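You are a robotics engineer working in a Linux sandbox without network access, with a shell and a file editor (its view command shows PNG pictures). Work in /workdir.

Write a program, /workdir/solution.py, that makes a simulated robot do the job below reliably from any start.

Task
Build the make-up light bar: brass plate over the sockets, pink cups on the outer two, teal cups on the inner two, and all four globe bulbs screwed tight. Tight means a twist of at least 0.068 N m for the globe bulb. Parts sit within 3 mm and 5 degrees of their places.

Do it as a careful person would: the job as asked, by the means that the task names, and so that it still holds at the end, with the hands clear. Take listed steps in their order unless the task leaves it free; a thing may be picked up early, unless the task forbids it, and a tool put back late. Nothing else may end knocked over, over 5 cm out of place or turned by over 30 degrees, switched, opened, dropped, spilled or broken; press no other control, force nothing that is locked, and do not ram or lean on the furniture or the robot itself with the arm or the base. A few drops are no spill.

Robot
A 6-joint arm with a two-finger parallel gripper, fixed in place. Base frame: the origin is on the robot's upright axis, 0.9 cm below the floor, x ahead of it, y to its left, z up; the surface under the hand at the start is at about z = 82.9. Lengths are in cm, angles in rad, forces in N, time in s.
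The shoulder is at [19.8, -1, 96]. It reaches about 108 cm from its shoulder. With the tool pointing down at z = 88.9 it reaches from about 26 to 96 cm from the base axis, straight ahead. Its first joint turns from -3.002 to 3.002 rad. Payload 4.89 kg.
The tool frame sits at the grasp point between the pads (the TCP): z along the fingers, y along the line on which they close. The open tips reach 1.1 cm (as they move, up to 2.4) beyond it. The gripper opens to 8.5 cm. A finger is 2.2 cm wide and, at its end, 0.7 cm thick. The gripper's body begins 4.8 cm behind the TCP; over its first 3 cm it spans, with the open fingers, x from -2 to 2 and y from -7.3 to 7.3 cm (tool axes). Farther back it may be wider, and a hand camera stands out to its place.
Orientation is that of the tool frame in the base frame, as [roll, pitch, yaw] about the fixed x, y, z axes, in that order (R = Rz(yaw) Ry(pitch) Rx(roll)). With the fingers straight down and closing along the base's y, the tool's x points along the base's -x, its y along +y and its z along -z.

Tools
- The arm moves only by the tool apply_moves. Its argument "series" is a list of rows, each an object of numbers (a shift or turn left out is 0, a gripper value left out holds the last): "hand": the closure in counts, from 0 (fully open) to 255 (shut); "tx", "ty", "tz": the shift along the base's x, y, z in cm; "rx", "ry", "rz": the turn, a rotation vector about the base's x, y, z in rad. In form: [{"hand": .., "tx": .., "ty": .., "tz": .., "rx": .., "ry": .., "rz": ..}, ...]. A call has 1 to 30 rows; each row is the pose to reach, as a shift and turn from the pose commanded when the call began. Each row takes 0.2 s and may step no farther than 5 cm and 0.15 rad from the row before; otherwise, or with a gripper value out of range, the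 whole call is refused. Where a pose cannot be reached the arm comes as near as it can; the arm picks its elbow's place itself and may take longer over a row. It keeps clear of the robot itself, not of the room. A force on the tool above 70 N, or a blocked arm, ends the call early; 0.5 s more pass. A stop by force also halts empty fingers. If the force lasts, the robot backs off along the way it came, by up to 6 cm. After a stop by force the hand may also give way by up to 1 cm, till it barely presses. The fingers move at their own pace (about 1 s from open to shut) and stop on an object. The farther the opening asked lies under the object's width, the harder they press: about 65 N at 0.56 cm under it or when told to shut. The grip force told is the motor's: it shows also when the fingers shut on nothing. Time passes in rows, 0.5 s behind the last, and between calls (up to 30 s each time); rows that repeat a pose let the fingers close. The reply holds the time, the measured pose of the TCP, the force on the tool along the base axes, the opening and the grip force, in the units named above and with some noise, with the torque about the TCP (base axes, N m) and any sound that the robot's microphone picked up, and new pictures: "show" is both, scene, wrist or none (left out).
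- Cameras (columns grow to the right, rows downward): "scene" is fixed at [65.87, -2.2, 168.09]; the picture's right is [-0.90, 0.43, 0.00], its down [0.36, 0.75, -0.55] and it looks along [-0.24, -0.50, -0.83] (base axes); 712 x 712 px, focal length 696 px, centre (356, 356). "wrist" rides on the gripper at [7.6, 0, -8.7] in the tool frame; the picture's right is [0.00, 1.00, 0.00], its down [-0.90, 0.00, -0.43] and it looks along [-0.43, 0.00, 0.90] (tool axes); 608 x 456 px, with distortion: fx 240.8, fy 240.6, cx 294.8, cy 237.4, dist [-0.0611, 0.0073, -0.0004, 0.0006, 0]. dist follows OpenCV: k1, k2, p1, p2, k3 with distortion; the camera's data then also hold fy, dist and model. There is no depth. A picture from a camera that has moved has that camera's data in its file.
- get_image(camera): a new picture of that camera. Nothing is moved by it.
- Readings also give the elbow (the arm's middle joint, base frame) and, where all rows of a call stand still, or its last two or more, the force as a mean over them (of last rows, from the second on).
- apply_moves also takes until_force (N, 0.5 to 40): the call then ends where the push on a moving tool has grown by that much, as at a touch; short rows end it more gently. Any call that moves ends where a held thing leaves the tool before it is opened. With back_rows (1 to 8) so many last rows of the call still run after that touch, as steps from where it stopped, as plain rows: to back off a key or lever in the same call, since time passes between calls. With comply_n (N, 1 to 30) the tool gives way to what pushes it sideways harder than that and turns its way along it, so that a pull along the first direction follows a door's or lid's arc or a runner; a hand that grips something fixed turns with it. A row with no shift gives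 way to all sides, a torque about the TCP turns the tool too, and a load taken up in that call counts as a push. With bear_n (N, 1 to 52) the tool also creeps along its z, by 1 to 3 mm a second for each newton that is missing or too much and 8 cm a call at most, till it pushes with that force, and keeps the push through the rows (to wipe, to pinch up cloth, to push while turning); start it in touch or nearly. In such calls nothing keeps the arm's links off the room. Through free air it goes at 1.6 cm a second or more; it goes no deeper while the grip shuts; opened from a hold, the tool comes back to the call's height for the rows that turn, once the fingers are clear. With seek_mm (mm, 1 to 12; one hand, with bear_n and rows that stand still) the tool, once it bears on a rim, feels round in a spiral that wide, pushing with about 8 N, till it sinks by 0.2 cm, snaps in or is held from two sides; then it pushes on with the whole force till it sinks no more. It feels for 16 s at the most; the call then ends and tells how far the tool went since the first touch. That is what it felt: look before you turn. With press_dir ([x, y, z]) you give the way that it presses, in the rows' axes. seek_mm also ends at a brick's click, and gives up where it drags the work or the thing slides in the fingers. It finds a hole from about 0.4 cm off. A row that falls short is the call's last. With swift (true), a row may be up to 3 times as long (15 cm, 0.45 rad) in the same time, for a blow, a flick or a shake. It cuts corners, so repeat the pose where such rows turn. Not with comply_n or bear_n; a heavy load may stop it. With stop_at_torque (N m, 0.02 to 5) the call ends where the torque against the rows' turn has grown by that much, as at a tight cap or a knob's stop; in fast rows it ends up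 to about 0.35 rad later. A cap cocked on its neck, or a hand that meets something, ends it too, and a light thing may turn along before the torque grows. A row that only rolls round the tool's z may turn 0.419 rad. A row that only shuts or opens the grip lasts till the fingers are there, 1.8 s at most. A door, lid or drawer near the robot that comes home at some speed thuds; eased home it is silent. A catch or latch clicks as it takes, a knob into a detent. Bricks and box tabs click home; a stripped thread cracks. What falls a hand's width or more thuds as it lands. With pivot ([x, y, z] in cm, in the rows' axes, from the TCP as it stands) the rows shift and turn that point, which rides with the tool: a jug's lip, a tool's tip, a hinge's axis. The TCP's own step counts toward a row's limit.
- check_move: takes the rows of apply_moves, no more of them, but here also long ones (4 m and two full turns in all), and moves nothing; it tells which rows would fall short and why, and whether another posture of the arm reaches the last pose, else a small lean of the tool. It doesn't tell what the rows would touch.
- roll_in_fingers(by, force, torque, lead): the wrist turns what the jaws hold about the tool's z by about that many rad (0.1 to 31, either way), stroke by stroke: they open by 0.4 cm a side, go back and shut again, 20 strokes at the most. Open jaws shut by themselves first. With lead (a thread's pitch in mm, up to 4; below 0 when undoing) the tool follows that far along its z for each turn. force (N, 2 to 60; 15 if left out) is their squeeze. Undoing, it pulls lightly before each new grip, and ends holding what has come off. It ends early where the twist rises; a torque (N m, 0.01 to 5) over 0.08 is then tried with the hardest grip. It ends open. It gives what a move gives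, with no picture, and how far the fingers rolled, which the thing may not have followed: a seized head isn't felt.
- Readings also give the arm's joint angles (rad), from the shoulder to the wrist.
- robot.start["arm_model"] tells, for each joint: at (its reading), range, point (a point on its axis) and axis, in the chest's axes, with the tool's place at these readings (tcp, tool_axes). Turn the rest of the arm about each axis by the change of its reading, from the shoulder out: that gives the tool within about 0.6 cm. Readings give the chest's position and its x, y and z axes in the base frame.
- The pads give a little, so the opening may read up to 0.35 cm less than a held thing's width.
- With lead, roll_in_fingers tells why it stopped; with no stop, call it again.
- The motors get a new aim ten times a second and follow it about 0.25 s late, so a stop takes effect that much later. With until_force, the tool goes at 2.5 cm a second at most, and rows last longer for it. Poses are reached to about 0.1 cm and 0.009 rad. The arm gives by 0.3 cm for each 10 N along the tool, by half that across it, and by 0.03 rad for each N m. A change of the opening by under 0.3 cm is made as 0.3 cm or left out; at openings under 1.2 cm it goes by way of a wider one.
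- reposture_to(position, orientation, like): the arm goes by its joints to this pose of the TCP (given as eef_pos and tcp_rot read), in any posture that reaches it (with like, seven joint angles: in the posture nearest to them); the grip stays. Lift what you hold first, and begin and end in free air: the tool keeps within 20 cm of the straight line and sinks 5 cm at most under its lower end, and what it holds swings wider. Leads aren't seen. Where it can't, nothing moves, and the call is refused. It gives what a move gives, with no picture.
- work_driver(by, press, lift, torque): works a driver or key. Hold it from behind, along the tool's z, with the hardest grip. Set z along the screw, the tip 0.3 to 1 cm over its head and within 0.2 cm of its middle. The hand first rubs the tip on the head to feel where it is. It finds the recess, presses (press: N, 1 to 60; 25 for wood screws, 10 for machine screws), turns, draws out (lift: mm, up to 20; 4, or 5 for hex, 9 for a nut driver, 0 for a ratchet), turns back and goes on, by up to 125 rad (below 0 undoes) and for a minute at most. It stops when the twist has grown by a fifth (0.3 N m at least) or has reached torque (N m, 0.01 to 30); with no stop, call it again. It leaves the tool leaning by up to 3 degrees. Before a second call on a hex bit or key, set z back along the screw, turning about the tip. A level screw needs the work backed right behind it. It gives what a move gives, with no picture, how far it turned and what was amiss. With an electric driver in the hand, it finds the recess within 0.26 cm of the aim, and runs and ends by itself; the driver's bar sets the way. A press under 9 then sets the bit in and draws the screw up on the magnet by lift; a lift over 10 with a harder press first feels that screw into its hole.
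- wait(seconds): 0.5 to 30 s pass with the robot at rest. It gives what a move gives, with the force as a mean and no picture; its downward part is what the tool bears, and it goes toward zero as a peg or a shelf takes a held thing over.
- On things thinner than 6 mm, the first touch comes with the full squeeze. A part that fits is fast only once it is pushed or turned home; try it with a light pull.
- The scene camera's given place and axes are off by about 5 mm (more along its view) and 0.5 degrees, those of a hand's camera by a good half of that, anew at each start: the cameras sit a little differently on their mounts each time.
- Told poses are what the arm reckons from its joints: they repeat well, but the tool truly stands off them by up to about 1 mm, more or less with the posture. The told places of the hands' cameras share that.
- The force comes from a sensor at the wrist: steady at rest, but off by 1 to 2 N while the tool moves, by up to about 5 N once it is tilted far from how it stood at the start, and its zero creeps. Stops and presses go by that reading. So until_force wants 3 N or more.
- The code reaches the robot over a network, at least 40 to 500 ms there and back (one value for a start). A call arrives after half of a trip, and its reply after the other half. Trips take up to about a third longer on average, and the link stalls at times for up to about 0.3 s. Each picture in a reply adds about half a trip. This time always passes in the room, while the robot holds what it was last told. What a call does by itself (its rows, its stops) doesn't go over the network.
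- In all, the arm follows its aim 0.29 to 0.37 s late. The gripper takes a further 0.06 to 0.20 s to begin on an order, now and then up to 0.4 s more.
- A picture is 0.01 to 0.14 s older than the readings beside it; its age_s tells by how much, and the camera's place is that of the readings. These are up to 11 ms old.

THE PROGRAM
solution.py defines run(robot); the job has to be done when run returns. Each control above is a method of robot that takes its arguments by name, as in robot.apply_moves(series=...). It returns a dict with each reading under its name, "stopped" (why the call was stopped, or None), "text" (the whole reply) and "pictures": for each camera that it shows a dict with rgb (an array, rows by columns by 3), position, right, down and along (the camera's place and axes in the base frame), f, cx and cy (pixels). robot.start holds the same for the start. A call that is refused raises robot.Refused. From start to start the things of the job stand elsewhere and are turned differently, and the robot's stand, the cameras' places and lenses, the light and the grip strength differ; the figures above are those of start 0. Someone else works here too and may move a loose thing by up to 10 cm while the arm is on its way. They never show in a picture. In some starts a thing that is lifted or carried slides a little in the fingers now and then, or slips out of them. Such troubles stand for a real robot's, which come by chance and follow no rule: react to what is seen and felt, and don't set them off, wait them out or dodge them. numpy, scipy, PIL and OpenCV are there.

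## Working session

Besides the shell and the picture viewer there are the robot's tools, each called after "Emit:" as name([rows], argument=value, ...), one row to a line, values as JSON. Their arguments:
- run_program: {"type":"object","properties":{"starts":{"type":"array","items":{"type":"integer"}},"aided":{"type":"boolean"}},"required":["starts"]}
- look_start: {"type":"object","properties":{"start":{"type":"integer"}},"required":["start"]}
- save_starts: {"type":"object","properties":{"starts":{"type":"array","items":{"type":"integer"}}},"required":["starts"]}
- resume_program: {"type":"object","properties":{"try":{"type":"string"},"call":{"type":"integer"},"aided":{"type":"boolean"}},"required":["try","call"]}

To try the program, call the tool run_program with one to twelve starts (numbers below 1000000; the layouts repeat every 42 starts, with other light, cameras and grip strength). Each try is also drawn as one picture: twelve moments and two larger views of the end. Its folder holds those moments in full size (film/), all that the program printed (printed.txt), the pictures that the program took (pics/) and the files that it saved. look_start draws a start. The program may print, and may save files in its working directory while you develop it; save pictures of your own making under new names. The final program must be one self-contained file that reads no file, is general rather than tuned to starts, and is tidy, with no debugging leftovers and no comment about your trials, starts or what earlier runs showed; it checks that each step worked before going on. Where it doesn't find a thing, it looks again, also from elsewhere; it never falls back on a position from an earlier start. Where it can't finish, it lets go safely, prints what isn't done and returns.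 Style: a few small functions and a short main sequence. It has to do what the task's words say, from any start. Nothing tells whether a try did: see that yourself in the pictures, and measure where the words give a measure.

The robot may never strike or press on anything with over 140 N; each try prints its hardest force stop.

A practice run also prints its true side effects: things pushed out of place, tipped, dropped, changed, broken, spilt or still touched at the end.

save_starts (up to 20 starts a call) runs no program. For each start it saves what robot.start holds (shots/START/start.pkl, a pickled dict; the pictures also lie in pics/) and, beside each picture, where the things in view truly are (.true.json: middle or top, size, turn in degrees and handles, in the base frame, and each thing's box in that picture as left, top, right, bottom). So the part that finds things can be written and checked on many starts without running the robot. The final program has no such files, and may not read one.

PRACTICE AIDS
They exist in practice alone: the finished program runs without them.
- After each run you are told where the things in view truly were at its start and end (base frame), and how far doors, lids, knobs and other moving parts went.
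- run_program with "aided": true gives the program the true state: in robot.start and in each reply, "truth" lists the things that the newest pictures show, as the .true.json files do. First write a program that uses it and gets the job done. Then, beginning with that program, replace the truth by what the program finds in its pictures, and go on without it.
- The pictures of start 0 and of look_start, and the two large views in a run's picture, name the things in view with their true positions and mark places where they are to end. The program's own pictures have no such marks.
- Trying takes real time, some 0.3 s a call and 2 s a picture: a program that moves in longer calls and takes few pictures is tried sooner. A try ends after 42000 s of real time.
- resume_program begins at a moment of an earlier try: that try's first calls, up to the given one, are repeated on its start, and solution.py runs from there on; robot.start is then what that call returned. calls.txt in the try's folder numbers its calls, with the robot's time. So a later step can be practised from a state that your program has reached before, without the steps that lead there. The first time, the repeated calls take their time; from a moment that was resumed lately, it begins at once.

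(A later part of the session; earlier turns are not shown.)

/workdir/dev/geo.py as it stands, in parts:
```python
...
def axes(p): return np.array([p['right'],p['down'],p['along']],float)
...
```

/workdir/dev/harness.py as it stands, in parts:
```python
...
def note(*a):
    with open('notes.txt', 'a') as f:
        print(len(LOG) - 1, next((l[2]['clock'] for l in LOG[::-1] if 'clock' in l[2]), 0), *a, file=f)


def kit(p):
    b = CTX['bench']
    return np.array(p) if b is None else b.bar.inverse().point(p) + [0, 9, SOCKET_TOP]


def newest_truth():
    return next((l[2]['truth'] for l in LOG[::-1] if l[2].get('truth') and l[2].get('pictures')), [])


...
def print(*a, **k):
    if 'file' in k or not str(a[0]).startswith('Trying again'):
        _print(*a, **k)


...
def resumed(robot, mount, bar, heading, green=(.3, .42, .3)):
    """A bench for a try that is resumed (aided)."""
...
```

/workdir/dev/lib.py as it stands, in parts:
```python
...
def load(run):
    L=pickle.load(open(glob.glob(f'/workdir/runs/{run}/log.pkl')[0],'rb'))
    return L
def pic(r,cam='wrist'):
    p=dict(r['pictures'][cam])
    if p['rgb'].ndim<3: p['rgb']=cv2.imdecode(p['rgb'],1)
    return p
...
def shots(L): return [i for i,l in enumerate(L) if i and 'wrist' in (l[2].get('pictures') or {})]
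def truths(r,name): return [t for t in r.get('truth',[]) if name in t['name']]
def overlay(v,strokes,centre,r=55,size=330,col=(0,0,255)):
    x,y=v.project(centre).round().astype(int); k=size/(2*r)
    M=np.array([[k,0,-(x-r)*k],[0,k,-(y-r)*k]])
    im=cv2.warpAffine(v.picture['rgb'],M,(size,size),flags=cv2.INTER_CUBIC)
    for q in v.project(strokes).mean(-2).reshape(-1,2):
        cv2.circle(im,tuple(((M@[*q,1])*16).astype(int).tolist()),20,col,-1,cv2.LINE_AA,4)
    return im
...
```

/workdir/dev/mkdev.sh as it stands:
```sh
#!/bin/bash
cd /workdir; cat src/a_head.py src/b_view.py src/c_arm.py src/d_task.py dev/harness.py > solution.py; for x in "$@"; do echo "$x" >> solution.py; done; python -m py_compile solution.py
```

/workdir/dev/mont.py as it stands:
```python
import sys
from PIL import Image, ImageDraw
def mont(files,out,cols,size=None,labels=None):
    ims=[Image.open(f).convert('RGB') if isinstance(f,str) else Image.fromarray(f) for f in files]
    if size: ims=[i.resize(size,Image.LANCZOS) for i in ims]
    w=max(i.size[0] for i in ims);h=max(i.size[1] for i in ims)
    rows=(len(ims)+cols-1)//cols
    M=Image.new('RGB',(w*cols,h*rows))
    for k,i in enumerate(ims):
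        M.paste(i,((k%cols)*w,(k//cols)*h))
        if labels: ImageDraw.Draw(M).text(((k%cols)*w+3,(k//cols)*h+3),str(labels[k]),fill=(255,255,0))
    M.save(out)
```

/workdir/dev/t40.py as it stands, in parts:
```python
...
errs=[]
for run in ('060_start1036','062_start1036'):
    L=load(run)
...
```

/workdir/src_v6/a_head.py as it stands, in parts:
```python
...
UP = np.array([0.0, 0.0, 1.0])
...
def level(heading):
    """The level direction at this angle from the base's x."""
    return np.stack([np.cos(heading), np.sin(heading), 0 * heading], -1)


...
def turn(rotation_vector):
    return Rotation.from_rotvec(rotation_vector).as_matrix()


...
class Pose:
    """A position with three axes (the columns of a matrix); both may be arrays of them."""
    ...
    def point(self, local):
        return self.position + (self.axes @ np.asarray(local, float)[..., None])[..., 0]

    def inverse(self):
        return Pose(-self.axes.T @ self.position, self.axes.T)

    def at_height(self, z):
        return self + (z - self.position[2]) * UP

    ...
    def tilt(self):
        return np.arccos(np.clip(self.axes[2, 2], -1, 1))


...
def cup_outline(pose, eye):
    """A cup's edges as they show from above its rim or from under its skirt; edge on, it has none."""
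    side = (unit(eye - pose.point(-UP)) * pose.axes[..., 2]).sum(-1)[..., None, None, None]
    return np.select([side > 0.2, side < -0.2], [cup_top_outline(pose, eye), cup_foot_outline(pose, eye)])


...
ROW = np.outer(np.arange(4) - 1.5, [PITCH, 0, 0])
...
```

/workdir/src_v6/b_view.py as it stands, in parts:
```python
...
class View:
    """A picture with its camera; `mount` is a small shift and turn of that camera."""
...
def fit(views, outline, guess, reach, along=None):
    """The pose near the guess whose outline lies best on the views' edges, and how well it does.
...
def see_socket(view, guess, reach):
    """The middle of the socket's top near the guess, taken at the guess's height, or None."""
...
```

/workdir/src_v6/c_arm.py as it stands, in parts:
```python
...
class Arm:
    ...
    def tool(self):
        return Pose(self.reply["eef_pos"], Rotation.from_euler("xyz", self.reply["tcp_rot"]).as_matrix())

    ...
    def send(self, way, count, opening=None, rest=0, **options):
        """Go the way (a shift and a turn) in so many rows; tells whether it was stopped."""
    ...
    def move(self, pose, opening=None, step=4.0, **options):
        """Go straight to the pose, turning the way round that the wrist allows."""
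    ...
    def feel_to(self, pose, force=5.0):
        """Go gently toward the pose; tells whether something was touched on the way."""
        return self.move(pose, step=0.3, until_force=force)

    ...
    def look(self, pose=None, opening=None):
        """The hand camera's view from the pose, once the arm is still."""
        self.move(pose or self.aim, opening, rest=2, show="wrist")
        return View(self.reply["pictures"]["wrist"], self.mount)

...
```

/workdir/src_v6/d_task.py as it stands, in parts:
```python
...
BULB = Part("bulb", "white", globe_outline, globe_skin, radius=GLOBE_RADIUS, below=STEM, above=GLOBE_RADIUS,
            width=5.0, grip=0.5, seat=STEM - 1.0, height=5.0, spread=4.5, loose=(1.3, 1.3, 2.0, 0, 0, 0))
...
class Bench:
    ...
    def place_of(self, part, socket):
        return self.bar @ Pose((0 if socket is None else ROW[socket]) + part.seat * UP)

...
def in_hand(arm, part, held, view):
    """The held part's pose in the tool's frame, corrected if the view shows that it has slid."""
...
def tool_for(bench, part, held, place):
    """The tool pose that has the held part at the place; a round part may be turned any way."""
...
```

View /workdir/pics/sheet.png

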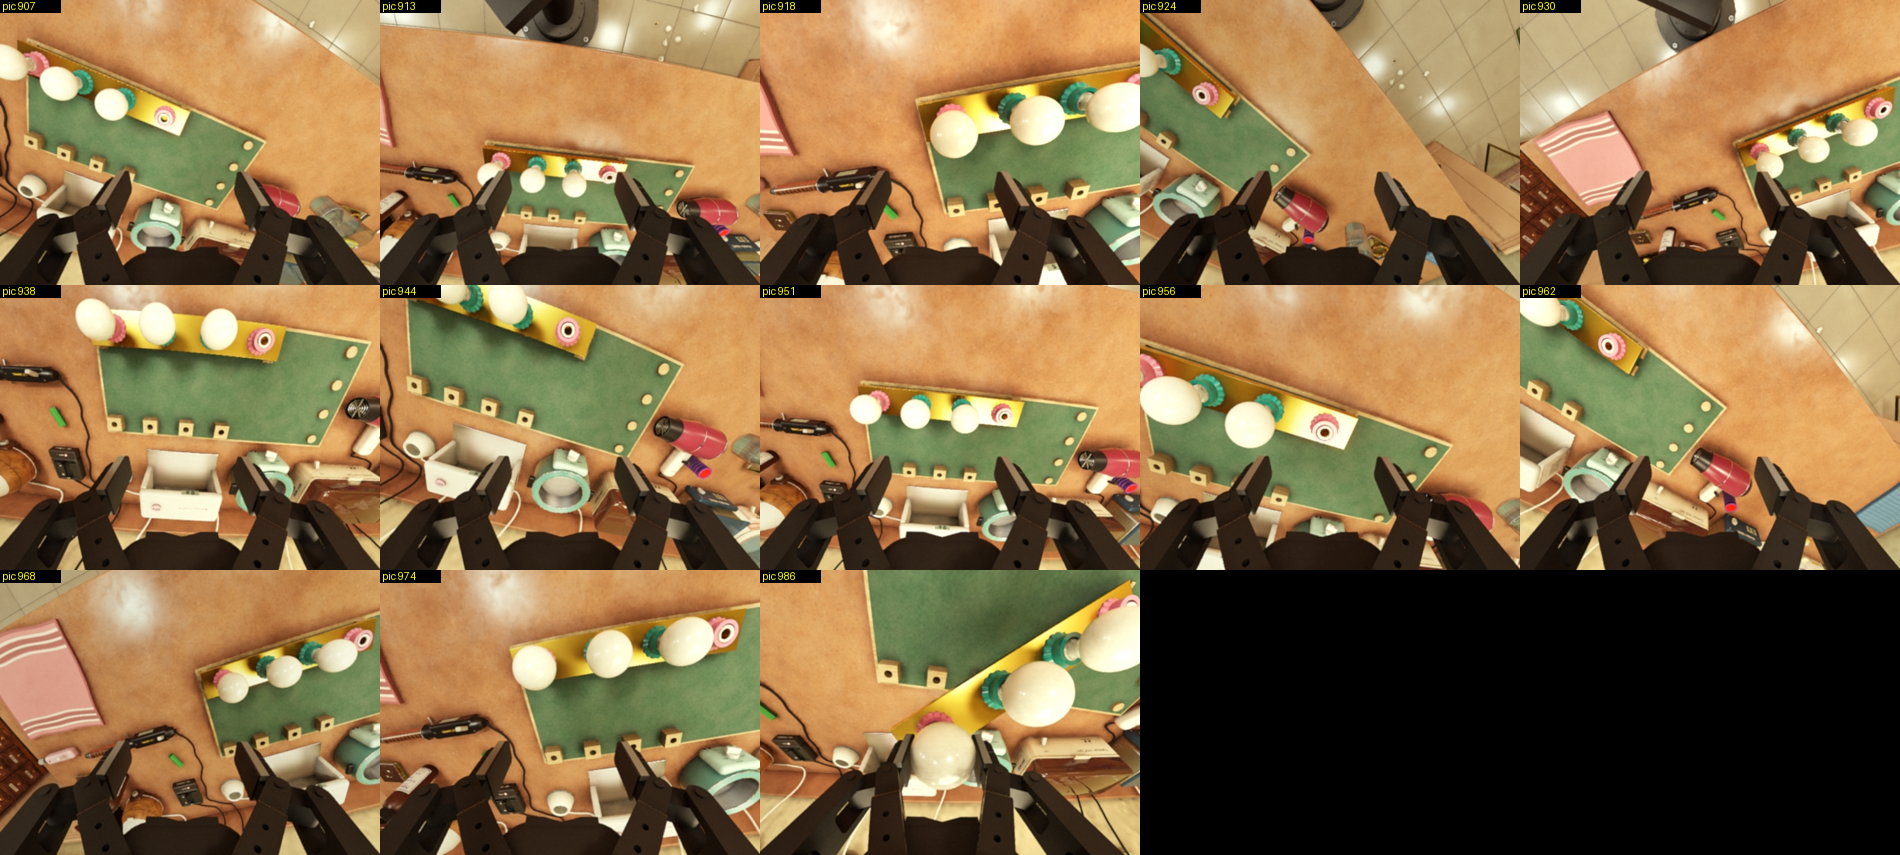

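```bash
cd /workdir/dev && cat > t41.py <<'E'
from lib import *
ims=[]
for run,i in (('051_start1030',119),('053_start1036',81),('053_start1036',150)):
    L=load(run); n,k,r=L[i]
    js=[s for s in shots(L) if s<i][-k['n']:]
    views=[View(pic(L[j][2]),k['mount']) for j in js]
    got=Pose(r['position'],r['axes'])
    t=min(truths(L[js[-1]][2],'socket cup'),key=lambda t:np.linalg.norm(t['centre']-got.position))
    print(run,i,k['n'],'guess',k['guess'][0],'got',got.position,got.axes[:,2],r['quality'],t)
    res=[]
    for a in range(8):
        ax=turn(np.radians(t['tilt'])*level(a*np.pi/4))
        p,q=fit(views,cup_outline,Pose(np.array(t['centre'])+ax[:,2],ax),(.5,.5,.5,.2,.2,.2))
        res.append((q,p)); print('  ',a,'%.2f'%q,p.position,p.axes[:,2],'%.0f'%np.degrees(p.tilt()))
    best=max(res,key=lambda x:x[0])[1]
    for v in views:
        ims+=[overlay(v,cup_outline(got,v.eye)[:1],got.position,r=45,size=300),overlay(v,cup_outline(got,v.eye),got.position,r=45,size=300),overlay(v,cup_outline(best,v.eye),got.position,r=45,size=300)]
rows=[np.hstack(ims[i:i+6]) for i in range(0,len(ims),6)]
cv2.imwrite('../pics/sheet.png',np.vstack(rows)[...,::-1])
E
python t41.py
```

```text
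051_start1030 119 2 guess [ 65.666 -47.074  84.471] got [ 65.791 -47.024  84.165] [-0.157  0.176  0.972] 1.1427567 {'name': 'fluted socket cup', 'centre': [65.9, -47.4, 83.2], 'size': [4.3, 4.3, 2.0], 'yaw': 47.0, 'tilt': 23, 'foot_top_z': [81.1, 85.3]}
   0 0.86 [ 65.792 -47.283  84.182] [-0.124 -0.278  0.953] 18
   1 0.86 [ 65.86  -47.147  84.121] [ 0.094 -0.075  0.993] 7
   2 1.00 [ 65.84  -47.017  84.268] [0.177 0.176 0.968] 14
   3 1.16 [ 65.815 -46.987  84.217] [0.061 0.392 0.918] 23
   4 1.19 [ 65.797 -47.002  84.197] [-0.011  0.374  0.927] 22
   5 1.14 [ 65.787 -47.026  84.166] [-0.187  0.154  0.97 ] 14
   6 1.14 [ 65.788 -47.027  84.161] [-0.187  0.154  0.97 ] 14
   7 0.94 [ 65.822 -47.122  84.033] [-0.115 -0.066  0.991] 8
053_start1036 81 2 guess [65.545 -2.921 84.325] got [65.519 -2.771 83.706] [-0.222  0.005  0.975] 1.1185482 {'name': 'fluted socket cup', 'centre': [65.8, -3.0, 83.0], 'size': [4.3, 4.3, 2.0], 'yaw': -125.0, 'tilt': 31, 'foot_top_z': [80.8, 85.1]}
   0 0.83 [65.679 -2.971 83.795] [ 0.132 -0.339  0.931] 21
   1 0.83 [65.717 -2.951 83.766] [ 0.189 -0.285  0.94 ] 20
   2 0.79 [65.787 -2.897 83.719] [ 0.313 -0.182  0.932] 21
   3 0.82 [65.61  -2.718 83.833] [0.181 0.18  0.967] 15
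   4 1.03 [65.487 -2.708 83.799] [-0.212  0.383  0.899] 26
   5 1.15 [65.474 -2.724 83.803] [-0.359  0.34   0.869] 30
   6 1.09 [65.485 -2.776 83.706] [-0.332 -0.016  0.943] 19
   7 1.01 [65.507 -2.8   83.713] [-0.26  -0.166  0.951] 18
053_start1036 150 2 guess [65.765 -2.745 82.454] got [65.368 -2.499 83.743] [-0.323  0.277  0.905] 1.1512554 {'name': 'fluted socket cup', 'centre': [65.7, -2.8, 82.9], 'size': [4.3, 4.3, 2.0], 'yaw': -119.0, 'tilt': 26, 'foot_top_z': [80.8, 84.9]}
   0 0.91 [65.408 -2.622 83.676] [-0.176 -0.227  0.958] 17
   1 0.85 [65.592 -2.69  83.768] [ 0.154 -0.239  0.959] 17
   2 0.83 [65.638 -2.653 83.717] [ 0.26  -0.159  0.952] 18
   3 0.88 [65.45  -2.541 83.553] [0.103 0.146 0.984] 10
   4 1.07 [65.394 -2.491 83.749] [-0.211  0.267  0.94 ] 20
   5 1.15 [65.366 -2.499 83.744] [-0.323  0.277  0.905] 25
   6 1.12 [65.385 -2.537 83.72 ] [-0.252  0.011  0.968] 15
   7 1.05 [65.378 -2.573 83.721] [-0.248 -0.111  0.962] 16
```

View /workdir/pics/sheet.png

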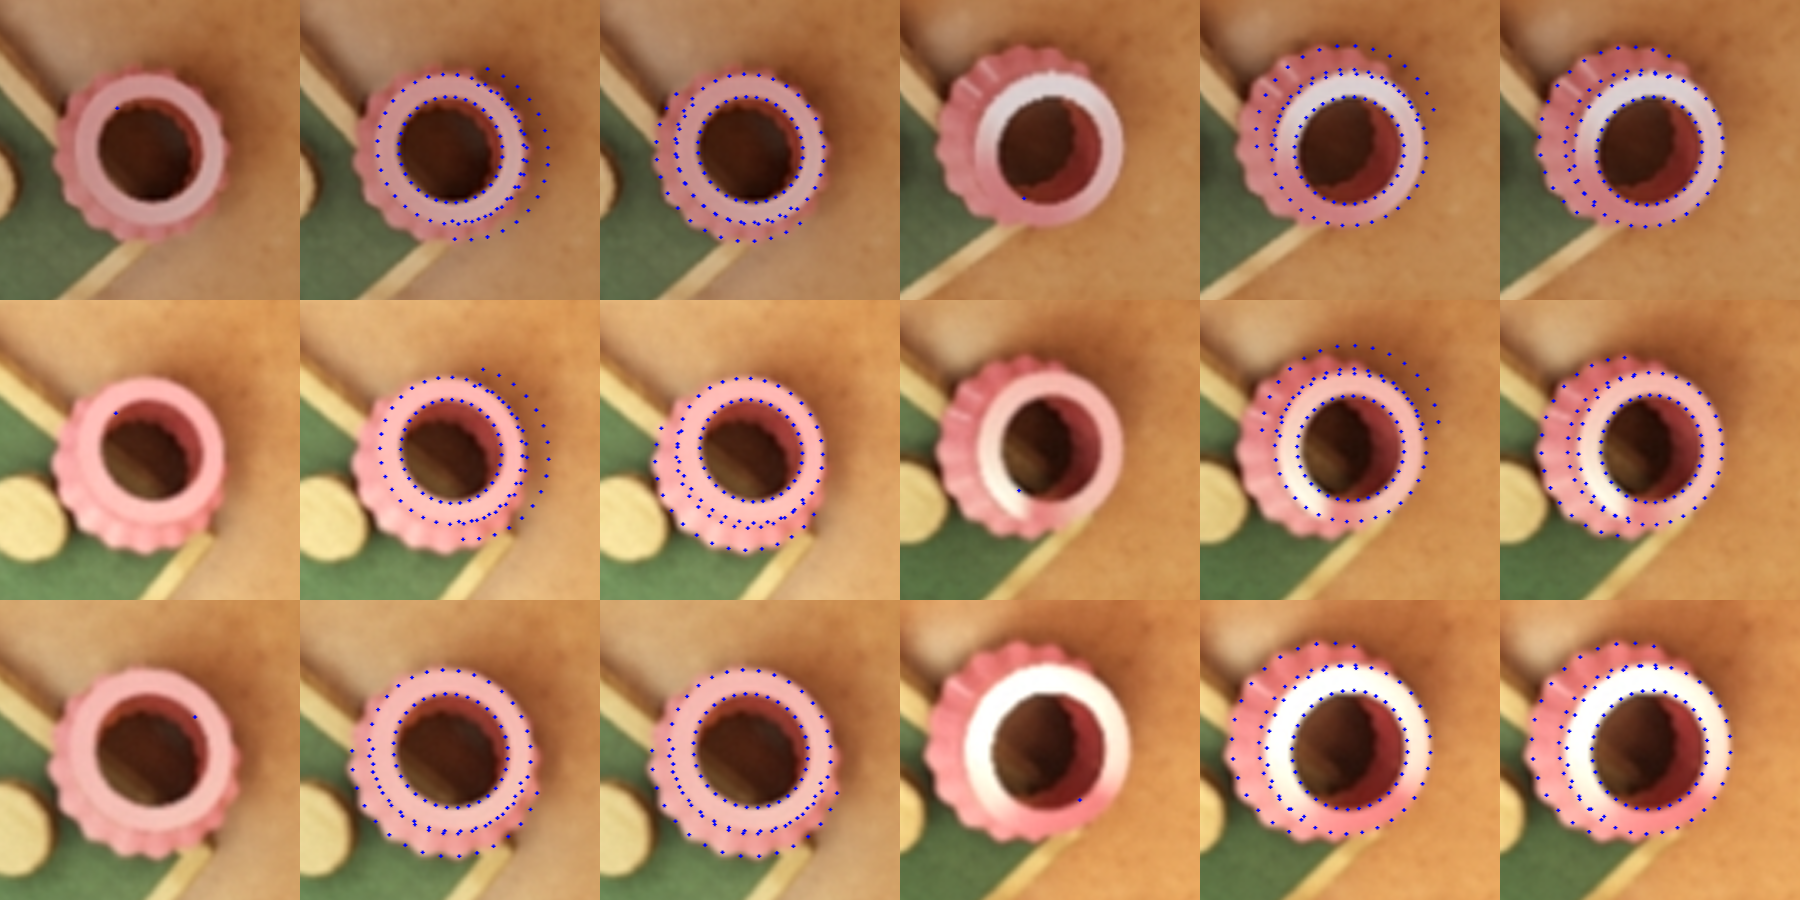

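```bash
cd /workdir/dev && cat > t42.py <<'E'
from lib import *
from multiprocessing import Pool
def with_lean(views, cup):
    leans = turn(np.vstack([0 * UP, 0.3 * level(np.arange(6) * np.pi / 3)]))
    fits = [fit(views, cup_outline, cup @ Pose(0 * UP, lean), (0.3, 0.3, 0.3, 0.15, 0.15, 0)) for lean in leans]
    return max(fits, key=lambda found: found[1])
def job(run):
    out=[]
    try: L=load(run)
    except Exception: return out
    S=shots(L)
    for i,(n,k,r) in enumerate(L):
        if n=='fit' and k.get('tag')=='inspect' and 'mount' in k and 'n' in k and r['quality']>.8:
            js=[s for s in S if s<i][-k['n']:]
            got=Pose(r['position'],r['axes'])
            T=truths(L[js[-1]][2],'socket cup')
            if not T: continue
            t=min(T,key=lambda t:np.linalg.norm(t['centre']-got.position))
            if np.linalg.norm(t['centre']-got.position)>1.6 or got.tilt()>.7: continue
            views=[View(pic(L[j][2]),k['mount']) for j in js]
            t0=time.time(); p,q=with_lean(views,got)
            out.append((run,i,t['tilt'],np.degrees(got.tilt()),np.degrees(p.tilt()),r['quality'],q,time.time()-t0))
    return out
runs=[f.split('/')[2] for f in sorted(glob.glob('../runs/0[2-5]*/log.pkl'))]
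cv2.setNumThreads(1)
with Pool(4) as P: R=sum(P.map(job,runs,1),[])
print(len(R),np.mean([r[-1] for r in R]))
for r in R:
    if abs(r[2]-r[3])>3.5 or abs(r[2]-r[4])>3.5 or r[2]>4: print(r[:3],np.round(r[3:7],2))
E
nproc; OMP_NUM_THREADS=1 timeout 560 python t42.py
```

```text
2
266 6.41748709517314
('029_start19', 123, 0) [1.22 6.78 1.   0.9 ]
('029_start20', 172, 0) [3.46 3.82 0.98 0.97]
('029_start23', 99, 0) [16.62 17.04  0.87  0.87]
('029_start26', 112, 32) [32.19 32.18  1.21  1.21]
('029_start28', 111, 31) [29.74 29.73  1.18  1.18]
('031_start33', 270, 21) [20.99 17.64  1.23  1.2 ]
('031_start33', 560, 0) [2.83 3.8  1.24 1.23]
('031_start36', 318, 29) [30.13 30.12  1.23  1.23]
('037_start204', 115, 29) [30.07 30.1   1.18  1.18]
('037_start75', 116, 21) [19.97 19.98  1.17  1.17]
('051_start1030', 119, 23) [13.62 22.13  1.14  1.19]
('053_start1036', 81, 31) [12.83 30.83  1.12  1.13]
('053_start1036', 150, 26) [25.21 25.22  1.15  1.15]
```

```bash
cd /workdir && cat > dev/e_miss3.py <<'E'
@experiment
def run(robot):
    b = resumed(robot, [0.077, 0.087, -0.03, 0.005, -0.003, 0.004], [44.96, -30.85, 86.72], -133.8); arm = b.arm
    def state(tag):
        v = arm.look()
        t = min((t for t in newest_truth() if 'globe' in t['name']), key=lambda t: np.linalg.norm(np.array(t['centre']) - arm.tool.position))
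        note(tag, 'tool', kit(arm.tool.position), 'bulb', kit(t['centre']), t['tilt'], 'in tool', arm.tool.inverse().point(t['centre']), arm.reply['width'], arm.reply['gripper_force'], arm.reply['contact_force'])
        return v
    v = state('first')
    held = arm.tool.inverse() @ Pose(np.array([53.7, -33.3, 92.0]) + 1.45 * UP)
    for off in ((.65, 0), (0, .65), (0, -.7), (.6, .6), (0, 1.0), (0, -1.0), (0, 1.6), (0, -1.6)):
        arm.move(tool_for(b, BULB, held, b.place_of(BULB, 2) + (-8 * level(b.across) + 2.3 * UP)), step=2)
        v = state('aside')
        held = in_hand(arm, BULB, held, v)
        exp = b.bar.point(ROW[2]); top = see_socket(v, exp, 1.0)
        b.bar += 0 if top is None else top - exp
        home = tool_for(b, BULB, held, b.place_of(BULB, 2) @ Pose([*off, 0]))
        arm.move(home + 1.9 * UP, step=2)
        s = arm.feel_to(home + -0.5 * UP)
        note(off, '   stopped', s, 'over home %.2f' % (arm.tool.position[2] - home.position[2]), arm.reply['contact_force'])
        arm.send(np.zeros(6), 4, bear_n=8, seek_mm=5, press_dir=[0, 0, -1])
        s = arm.feel_to(arm.aim.at_height(home.position[2] - 0.5))
        note(off, '   stopped', s, 'over home %.2f' % (arm.tool.position[2] - home.position[2]), arm.reply['contact_force'])
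        state('down')
        arm.move(arm.aim + 3 * UP, step=1)
E
bash dev/mkdev.sh "$(cat dev/e_miss3.py)"
```

```text
(no output)
```

Emit:
resume_program(try="052_start1036", call=319, aided=true)

```text
start 1036: the program ran to its end; ended at 772 s after 65 calls; force stops 0; side effects: bar bulb1 is still touched; picture: runs/063_start1036/film.png
truly, at the start (base frame, cm): brass cover plate middle [51.6, -37.1, 83.0], turned -134.0 degrees; fluted socket cup middle [65.8, -3.0, 83.0], turned -125.0 degrees; fluted socket cup middle [72.0, -11.0, 83.2], turned -134.0 degrees; fluted socket cup middle [81.5, -20.1, 83.2], turned -134.0 degrees; fluted socket cup middle [76.7, -15.5, 83.2], turned -134.0 degrees; globe bulb middle [64.6, -36.8, 86.6], turned -134.0 degrees; globe bulb middle [59.0, -42.6, 86.6], turned -134.0 degrees; globe bulb middle [53.5, -48.4, 86.6], turned -134.0 degrees; globe bulb middle [48.0, -54.2, 86.6], turned -134.0 degrees; curling wand switch middle [30.3, -58.0, 85.5], turned to -0.0 degrees (shut 0.0, open 50.0); curling wand middle [23.7, -65.5, 82.9], turned -134.0 degrees; lavender oil bottle pump middle [25.7, -79.2, 96.7], slid to -0.0 (shut 0.0, open 1.4); rose face cloth middle [-0.4, -61.6, 81.3], its own corners [[-1.8, -79.0, 81.3], [16.5, -63.6, 81.3], [1.1, -45.0, 81.3], [-17.2, -60.5, 81.3]], 100% lying open; lavender oil bottle middle [26.1, -79.6, 87.7], turned -134.0 degrees; rechargeable cell middle [37.8, -65.3, 81.9], turned -114.0 degrees; diffuser button middle [31.7, -82.9, 83.1], slid to -0.0 (shut 0.0, open 0.3)
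truly, at the end (base frame, cm): brass cover plate middle [45.1, -30.7, 84.0], turned -134.0 degrees; fluted socket cup middle [36.2, -39.9, 85.7], turned -132.0 degrees; fluted socket cup middle [42.1, -33.8, 85.7], turned -160.0 degrees; fluted socket cup middle [47.9, -27.6, 85.7], turned -162.0 degrees; fluted socket cup middle [53.9, -21.5, 85.7], turned -152.0 degrees; globe bulb middle [64.6, -36.8, 86.6], turned -134.0 degrees; globe bulb middle [49.9, -29.8, 92.3], turned -128.0 degrees; globe bulb middle [42.1, -33.8, 89.0], turned -118.0 degrees; globe bulb middle [36.3, -40.0, 89.0], turned -118.0 degrees; light bar base middle [45.1, -30.7, 84.5], turned -134.0 degrees; light bar work board middle [58.3, -30.0, 82.7], turned -134.0 degrees; wax heat dial middle [77.2, -30.9, 85.0], turned to 0.0 degrees (shut 0.0, open 140.0); nail lamp button middle [67.4, -58.2, 91.9], slid to -0.0 (shut 0.0, open 0.3); nail lamp middle [69.7, -52.8, 86.3], turned -134.0 degrees; wide middle drawer middle [56.2, -3.2, 70.7], slid to 0.0 (shut 0.0, open 24.0); wax warmer middle [83.5, -36.9, 84.8], turned -134.0 degrees
truly, parts that move: curling wand switch turns from 0 (shut) to 50 (open) degrees: -0 at the start, -0 to -0 on the way, -0 at the end; lavender oil bottle pump slides from 0 (shut) to 14 (open) mm: -0 at the start, -0 to -0 on the way, -0 at the end; diffuser button slides from 0 (shut) to 3 (open) mm: -0 at the start, -0 to -0 on the way, -0 at the end; wax heat dial turns from 0 (shut) to 140 (open) degrees: 0 at the start, 0 to 0 on the way, 0 at the end; nail lamp button slides from 0 (shut) to 3 (open) mm: -0 at the start, -0 to -0 on the way, -0 at the end; wide middle drawer slides from 0 (shut) to 240 (open) mm: 0 at the start, 0 to 0 on the way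, 0 at the end; roller drawer slides from 0 (shut) to 240 (open) mm: 0 at the start, 0 to 0 on the way, 0 at the end
```

```bash
cd /workdir && cp final_candidate_3.py solution.py; grep -v "chest\|^stopped\|SEEK" runs/063_start1036/notes.txt | cut -c1-170
```

```text
1 607.8 first tool [ 4.25  1.19 11.69] bulb [4.28 1.   9.75] 0 in tool [0.3  0.05 1.93] 4.97 13.5 [1.9, -0.8, -0.1]
3 610.2 aside tool [ 4.25  1.19 11.69] bulb [4.28 1.   9.75] 0 in tool [0.3  0.05 1.93] 4.97 13.1 [1.7, -0.7, -0.2]
4 610.2   in_hand q 1.08 [-0.09 -0.06  0.06] tilt 0.0 err (array([ 0.03, -0.12, -0.04]), 0)
5 610.2   with_stem q 0.62 [ 4.22  0.89 11.16] tilt 1.6 err (array([-0.  , -0.1 , -0.04]), 0)
7 614.3 (0.65, 0)    stopped True over home 0.99 [1.4, -0.8, 0.5]
8 619.1 STOP stopped in row 4: it sank and bears again, or is held from two sides; the commanded pose i [4.39 8.85 9.37]
9 620.3 (0.65, 0)    stopped True over home 0.00 [2.0, -1.5, 1.1]
10 621.6 down tool [4.39 8.83 9.36] bulb [4.41 8.96 7.55] 0 in tool [0.6  0.1  1.71] 4.97 13.1 [3.0, -2.4, 0.0]
13 625.9 aside tool [ 4.27  1.23 11.65] bulb [4.32 1.39 9.85] 2 in tool [0.62 0.08 1.7 ] 4.97 12.8 [1.5, -0.3, -0.3]
14 625.9   in_hand q 1.14 [ 0.29 -0.07 -0.14] tilt 0.2 err (array([-0.03, -0.1 , -0.08]), 2)
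15 625.9   with_stem q 0.61 [ 4.23  1.35 11.22] tilt 2.0 err (array([ 0.02, -0.08, -0.08]), 2)
15 625.9   SLID [ 0.29 -0.07 -0.14] [-0.03 -0.02  0.01]
17 630.0 (0, 0.65)    stopped True over home 1.07 [1.3, -1.1, 0.6]
18 634.5 STOP stopped in row 4: it sank and bears again, or is held from two sides; the commanded pose i [4.26 9.08 9.49]
19 635.6 (0, 0.65)    stopped True over home 0.17 [3.0, -2.1, 0.2]
20 637.0 down tool [4.26 9.05 9.48] bulb [4.29 9.11 7.65] 4 in tool [0.52 0.1  1.75] 4.97 12.6 [2.4, -1.4, 0.1]
23 641.5 aside tool [ 4.28  0.95 11.6 ] bulb [4.26 1.05 9.75] 3 in tool [0.54 0.07 1.77] 4.97 12.1 [1.6, -0.2, -0.2]
24 641.5   in_hand q 1.18 [ 0.01  0.02 -0.01] tilt 0.3 err (array([-0.04,  0.  , -0.02]), 3)
25 641.5   with_stem q 0.57 [ 4.24  1.09 11.18] tilt 3.6 err (array([ 0.02, -0.06, -0.01]), 3)
25 641.5   SLID [ 0.01  0.02 -0.01] [ 0.   -0.06  0.  ]
27 645.4 (0, -0.7)    stopped True over home 1.05 [1.4, -0.4, 0.6]
28 650.4 STOP stopped in row 4: it sank and bears again, or is held from two sides; the commanded pose i [4.19 8.49 9.45]
29 651.5 (0, -0.7)    stopped True over home 0.17 [0.9, -0.3, 0.7]
30 652.9 down tool [4.19 8.49 9.45] bulb [4.18 8.78 7.65] 3 in tool [0.6  0.05 1.72] 4.97 12.8 [0.9, -0.6, 0.2]
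33 657.1 aside tool [ 4.31  0.79 11.55] bulb [4.31 1.14 9.75] 3 in tool [0.66 0.08 1.71] 4.97 13.0 [1.2, -0.2, -0.3]
34 657.1   in_hand q 1.19 [-0.02  0.01  0.05] tilt 0.1 err (array([ 0.14, -0.17, -0.11]), 3)
35 657.1   with_stem q 0.57 [ 4.28  0.92 11.09] tilt 3.3 err (array([ 0.08, -0.11, -0.1 ]), 3)
35 657.1   SLID [-0.02  0.01  0.05] [-0.    0.06 -0.  ]
37 661.3 (0.6, 0.6)    stopped True over home 1.05 [1.6, -0.6, 0.7]
38 672.4 STOP stopped in row 4: it sank and bears again, or is held from two sides; the commanded pose i [4.31 8.9  9.42]
39 673.5 (0.6, 0.6)    stopped True over home 0.09 [1.8, -1.0, 0.5]
40 674.9 down tool [4.31 8.9  9.42] bulb [4.29 9.08 7.55] 0 in tool [0.62 0.12 1.77] 4.97 12.6 [1.6, -0.7, 0.2]
43 679.6 aside tool [ 4.33  0.86 11.6 ] bulb [4.4  1.01 9.75] 2 in tool [0.59 0.15 1.76] 4.97 12.3 [1.8, -0.6, -0.8]
44 679.6   in_hand q 1.15 [-0.05 -0.03  0.03] tilt 0.1 err (array([-0.02, -0.16, -0.08]), 2)
45 679.6   with_stem q 0.57 [ 4.28  0.91 11.12] tilt 1.7 err (array([ 0.01, -0.13, -0.08]), 2)
47 683.6 (0, 1.0)    stopped True over home 1.09 [1.4, -0.6, 0.4]
48 690.7 STOP stopped in row 4: it sank and bears again, or is held from two sides; the commanded pose i [4.14 9.54 9.63]
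49 691.9 (0, 1.0)    stopped True over home 0.29 [2.7, -2.0, 0.6]
50 693.2 down tool [4.13 9.53 9.63] bulb [4.21 9.5  7.75] 7 in tool [0.43 0.16 1.83] 4.97 13.5 [2.0, -1.4, 0.2]
53 697.7 aside tool [ 4.27  0.93 11.63] bulb [4.31 0.87 9.75] 7 in tool [0.39 0.12 1.84] 4.97 13.0 [1.4, -0.5, -0.3]
54 697.7   in_hand q 1.16 [-0.03 -0.02  0.01] tilt 0.1 err (array([-0.15,  0.03, -0.03]), 7)
55 697.7   with_stem q 0.48 [ 4.23  1.   11.17] tilt 6.8 err (array([-0.01, -0.06, -0.02]), 7)
57 701.7 (0, -1.0)    stopped True over home 0.98 [2.1, -1.1, 0.7]
58 708.5 STOP stopped in row 4: it sank and bears again, or is held from two sides; the commanded pose i [4.52 7.69 8.61]
59 709.4 (0, -1.0)    stopped False over home -0.54 [2.0, -0.6, -0.2]
60 710.7 down tool [4.5  7.65 8.79] bulb [4.58 7.49 6.95] 14 in tool [0.31 0.14 1.82] 4.97 12.6 [2.2, -0.9, -0.2]
63 715.2 aside tool [ 4.29  0.84 11.65] bulb [4.36 0.63 9.85] 14 in tool [0.23 0.15 1.79] 4.97 12.9 [1.8, -0.4, -0.2]
64 715.2   in_hand q 1.25 [ 0.   -0.01  0.01] tilt 0.3 err (array([-0.29,  0.14, -0.12]), 14)
67 720.1 (0, 1.6)    stopped True over home -0.15 [0.7, -0.2, 0.5]
69 738.4 (0, 1.6)    stopped False over home -0.57 [1.0, 0.9, 7.3]
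70 739.7 down tool [ 4.1  10.94  8.76] bulb [ 4.2  10.45  7.25] 28 in tool [-0.09  0.19  1.57] 4.97 12.9 [1.0, 0.7, 7.2]
73 744.4 aside tool [ 4.15  0.9  11.59] bulb [ 4.28  0.41 10.05] 28 in tool [-0.12  0.19  1.61] 4.97 12.6 [1.8, -0.6, -0.5]
74 744.4   in_hand q 1.26 [-0.   -0.   -0.16] tilt 0.2 err (array([-0.55,  0.34, -0.22]), 28)
77 749.0 (0, -1.6)    stopped False over home -0.45 [2.0, -1.2, -0.1]
79 769.2 (0, -1.6)    stopped False over home -0.87 [2.0, -0.9, -0.6]
80 770.6 down tool [3.91 6.77 8.45] bulb [4.04 6.06 7.05] 38 in tool [-0.36  0.19  1.52] 4.97 13.1 [2.1, -0.9, -0.7]
```

```bash
cd /workdir/dev && cat > t43.py <<'E'
from lib import *
ims=[]
for run,I in (('060_start1036',(9,18,27,36,45,54,63,72,81)),('063_start1036',(10,20,30,40,50,60,70,80,64))):
    L=load(run)
    for i in I:
        im=cv2.resize(pic(L[i][2])['rgb'][190:310,235:355],(312,312),interpolation=cv2.INTER_CUBIC)
        cv2.putText(im,f'{run[:3]} {i}',(4,20),0,.7,(0,0,255),2); ims.append(im)
cv2.imwrite('../pics/sheet.png',np.vstack([np.hstack(ims[i:i+6]) for i in range(0,18,6)])[...,::-1])
E
python t43.py
```

```text
Traceback (most recent call last):
  File "/workdir/dev/t43.py", line 6, in <module>
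    im=cv2.resize(pic(L[i][2])['rgb'][190:310,235:355],(312,312),interpolation=cv2.INTER_CUBIC)
                  ~~~^^^^^^^^^
  File "/workdir/dev/lib.py", line 9, in pic
    p=dict(r['pictures'][cam])
           ~^^^^^^^^^^^^
KeyError: 'pictures'
```

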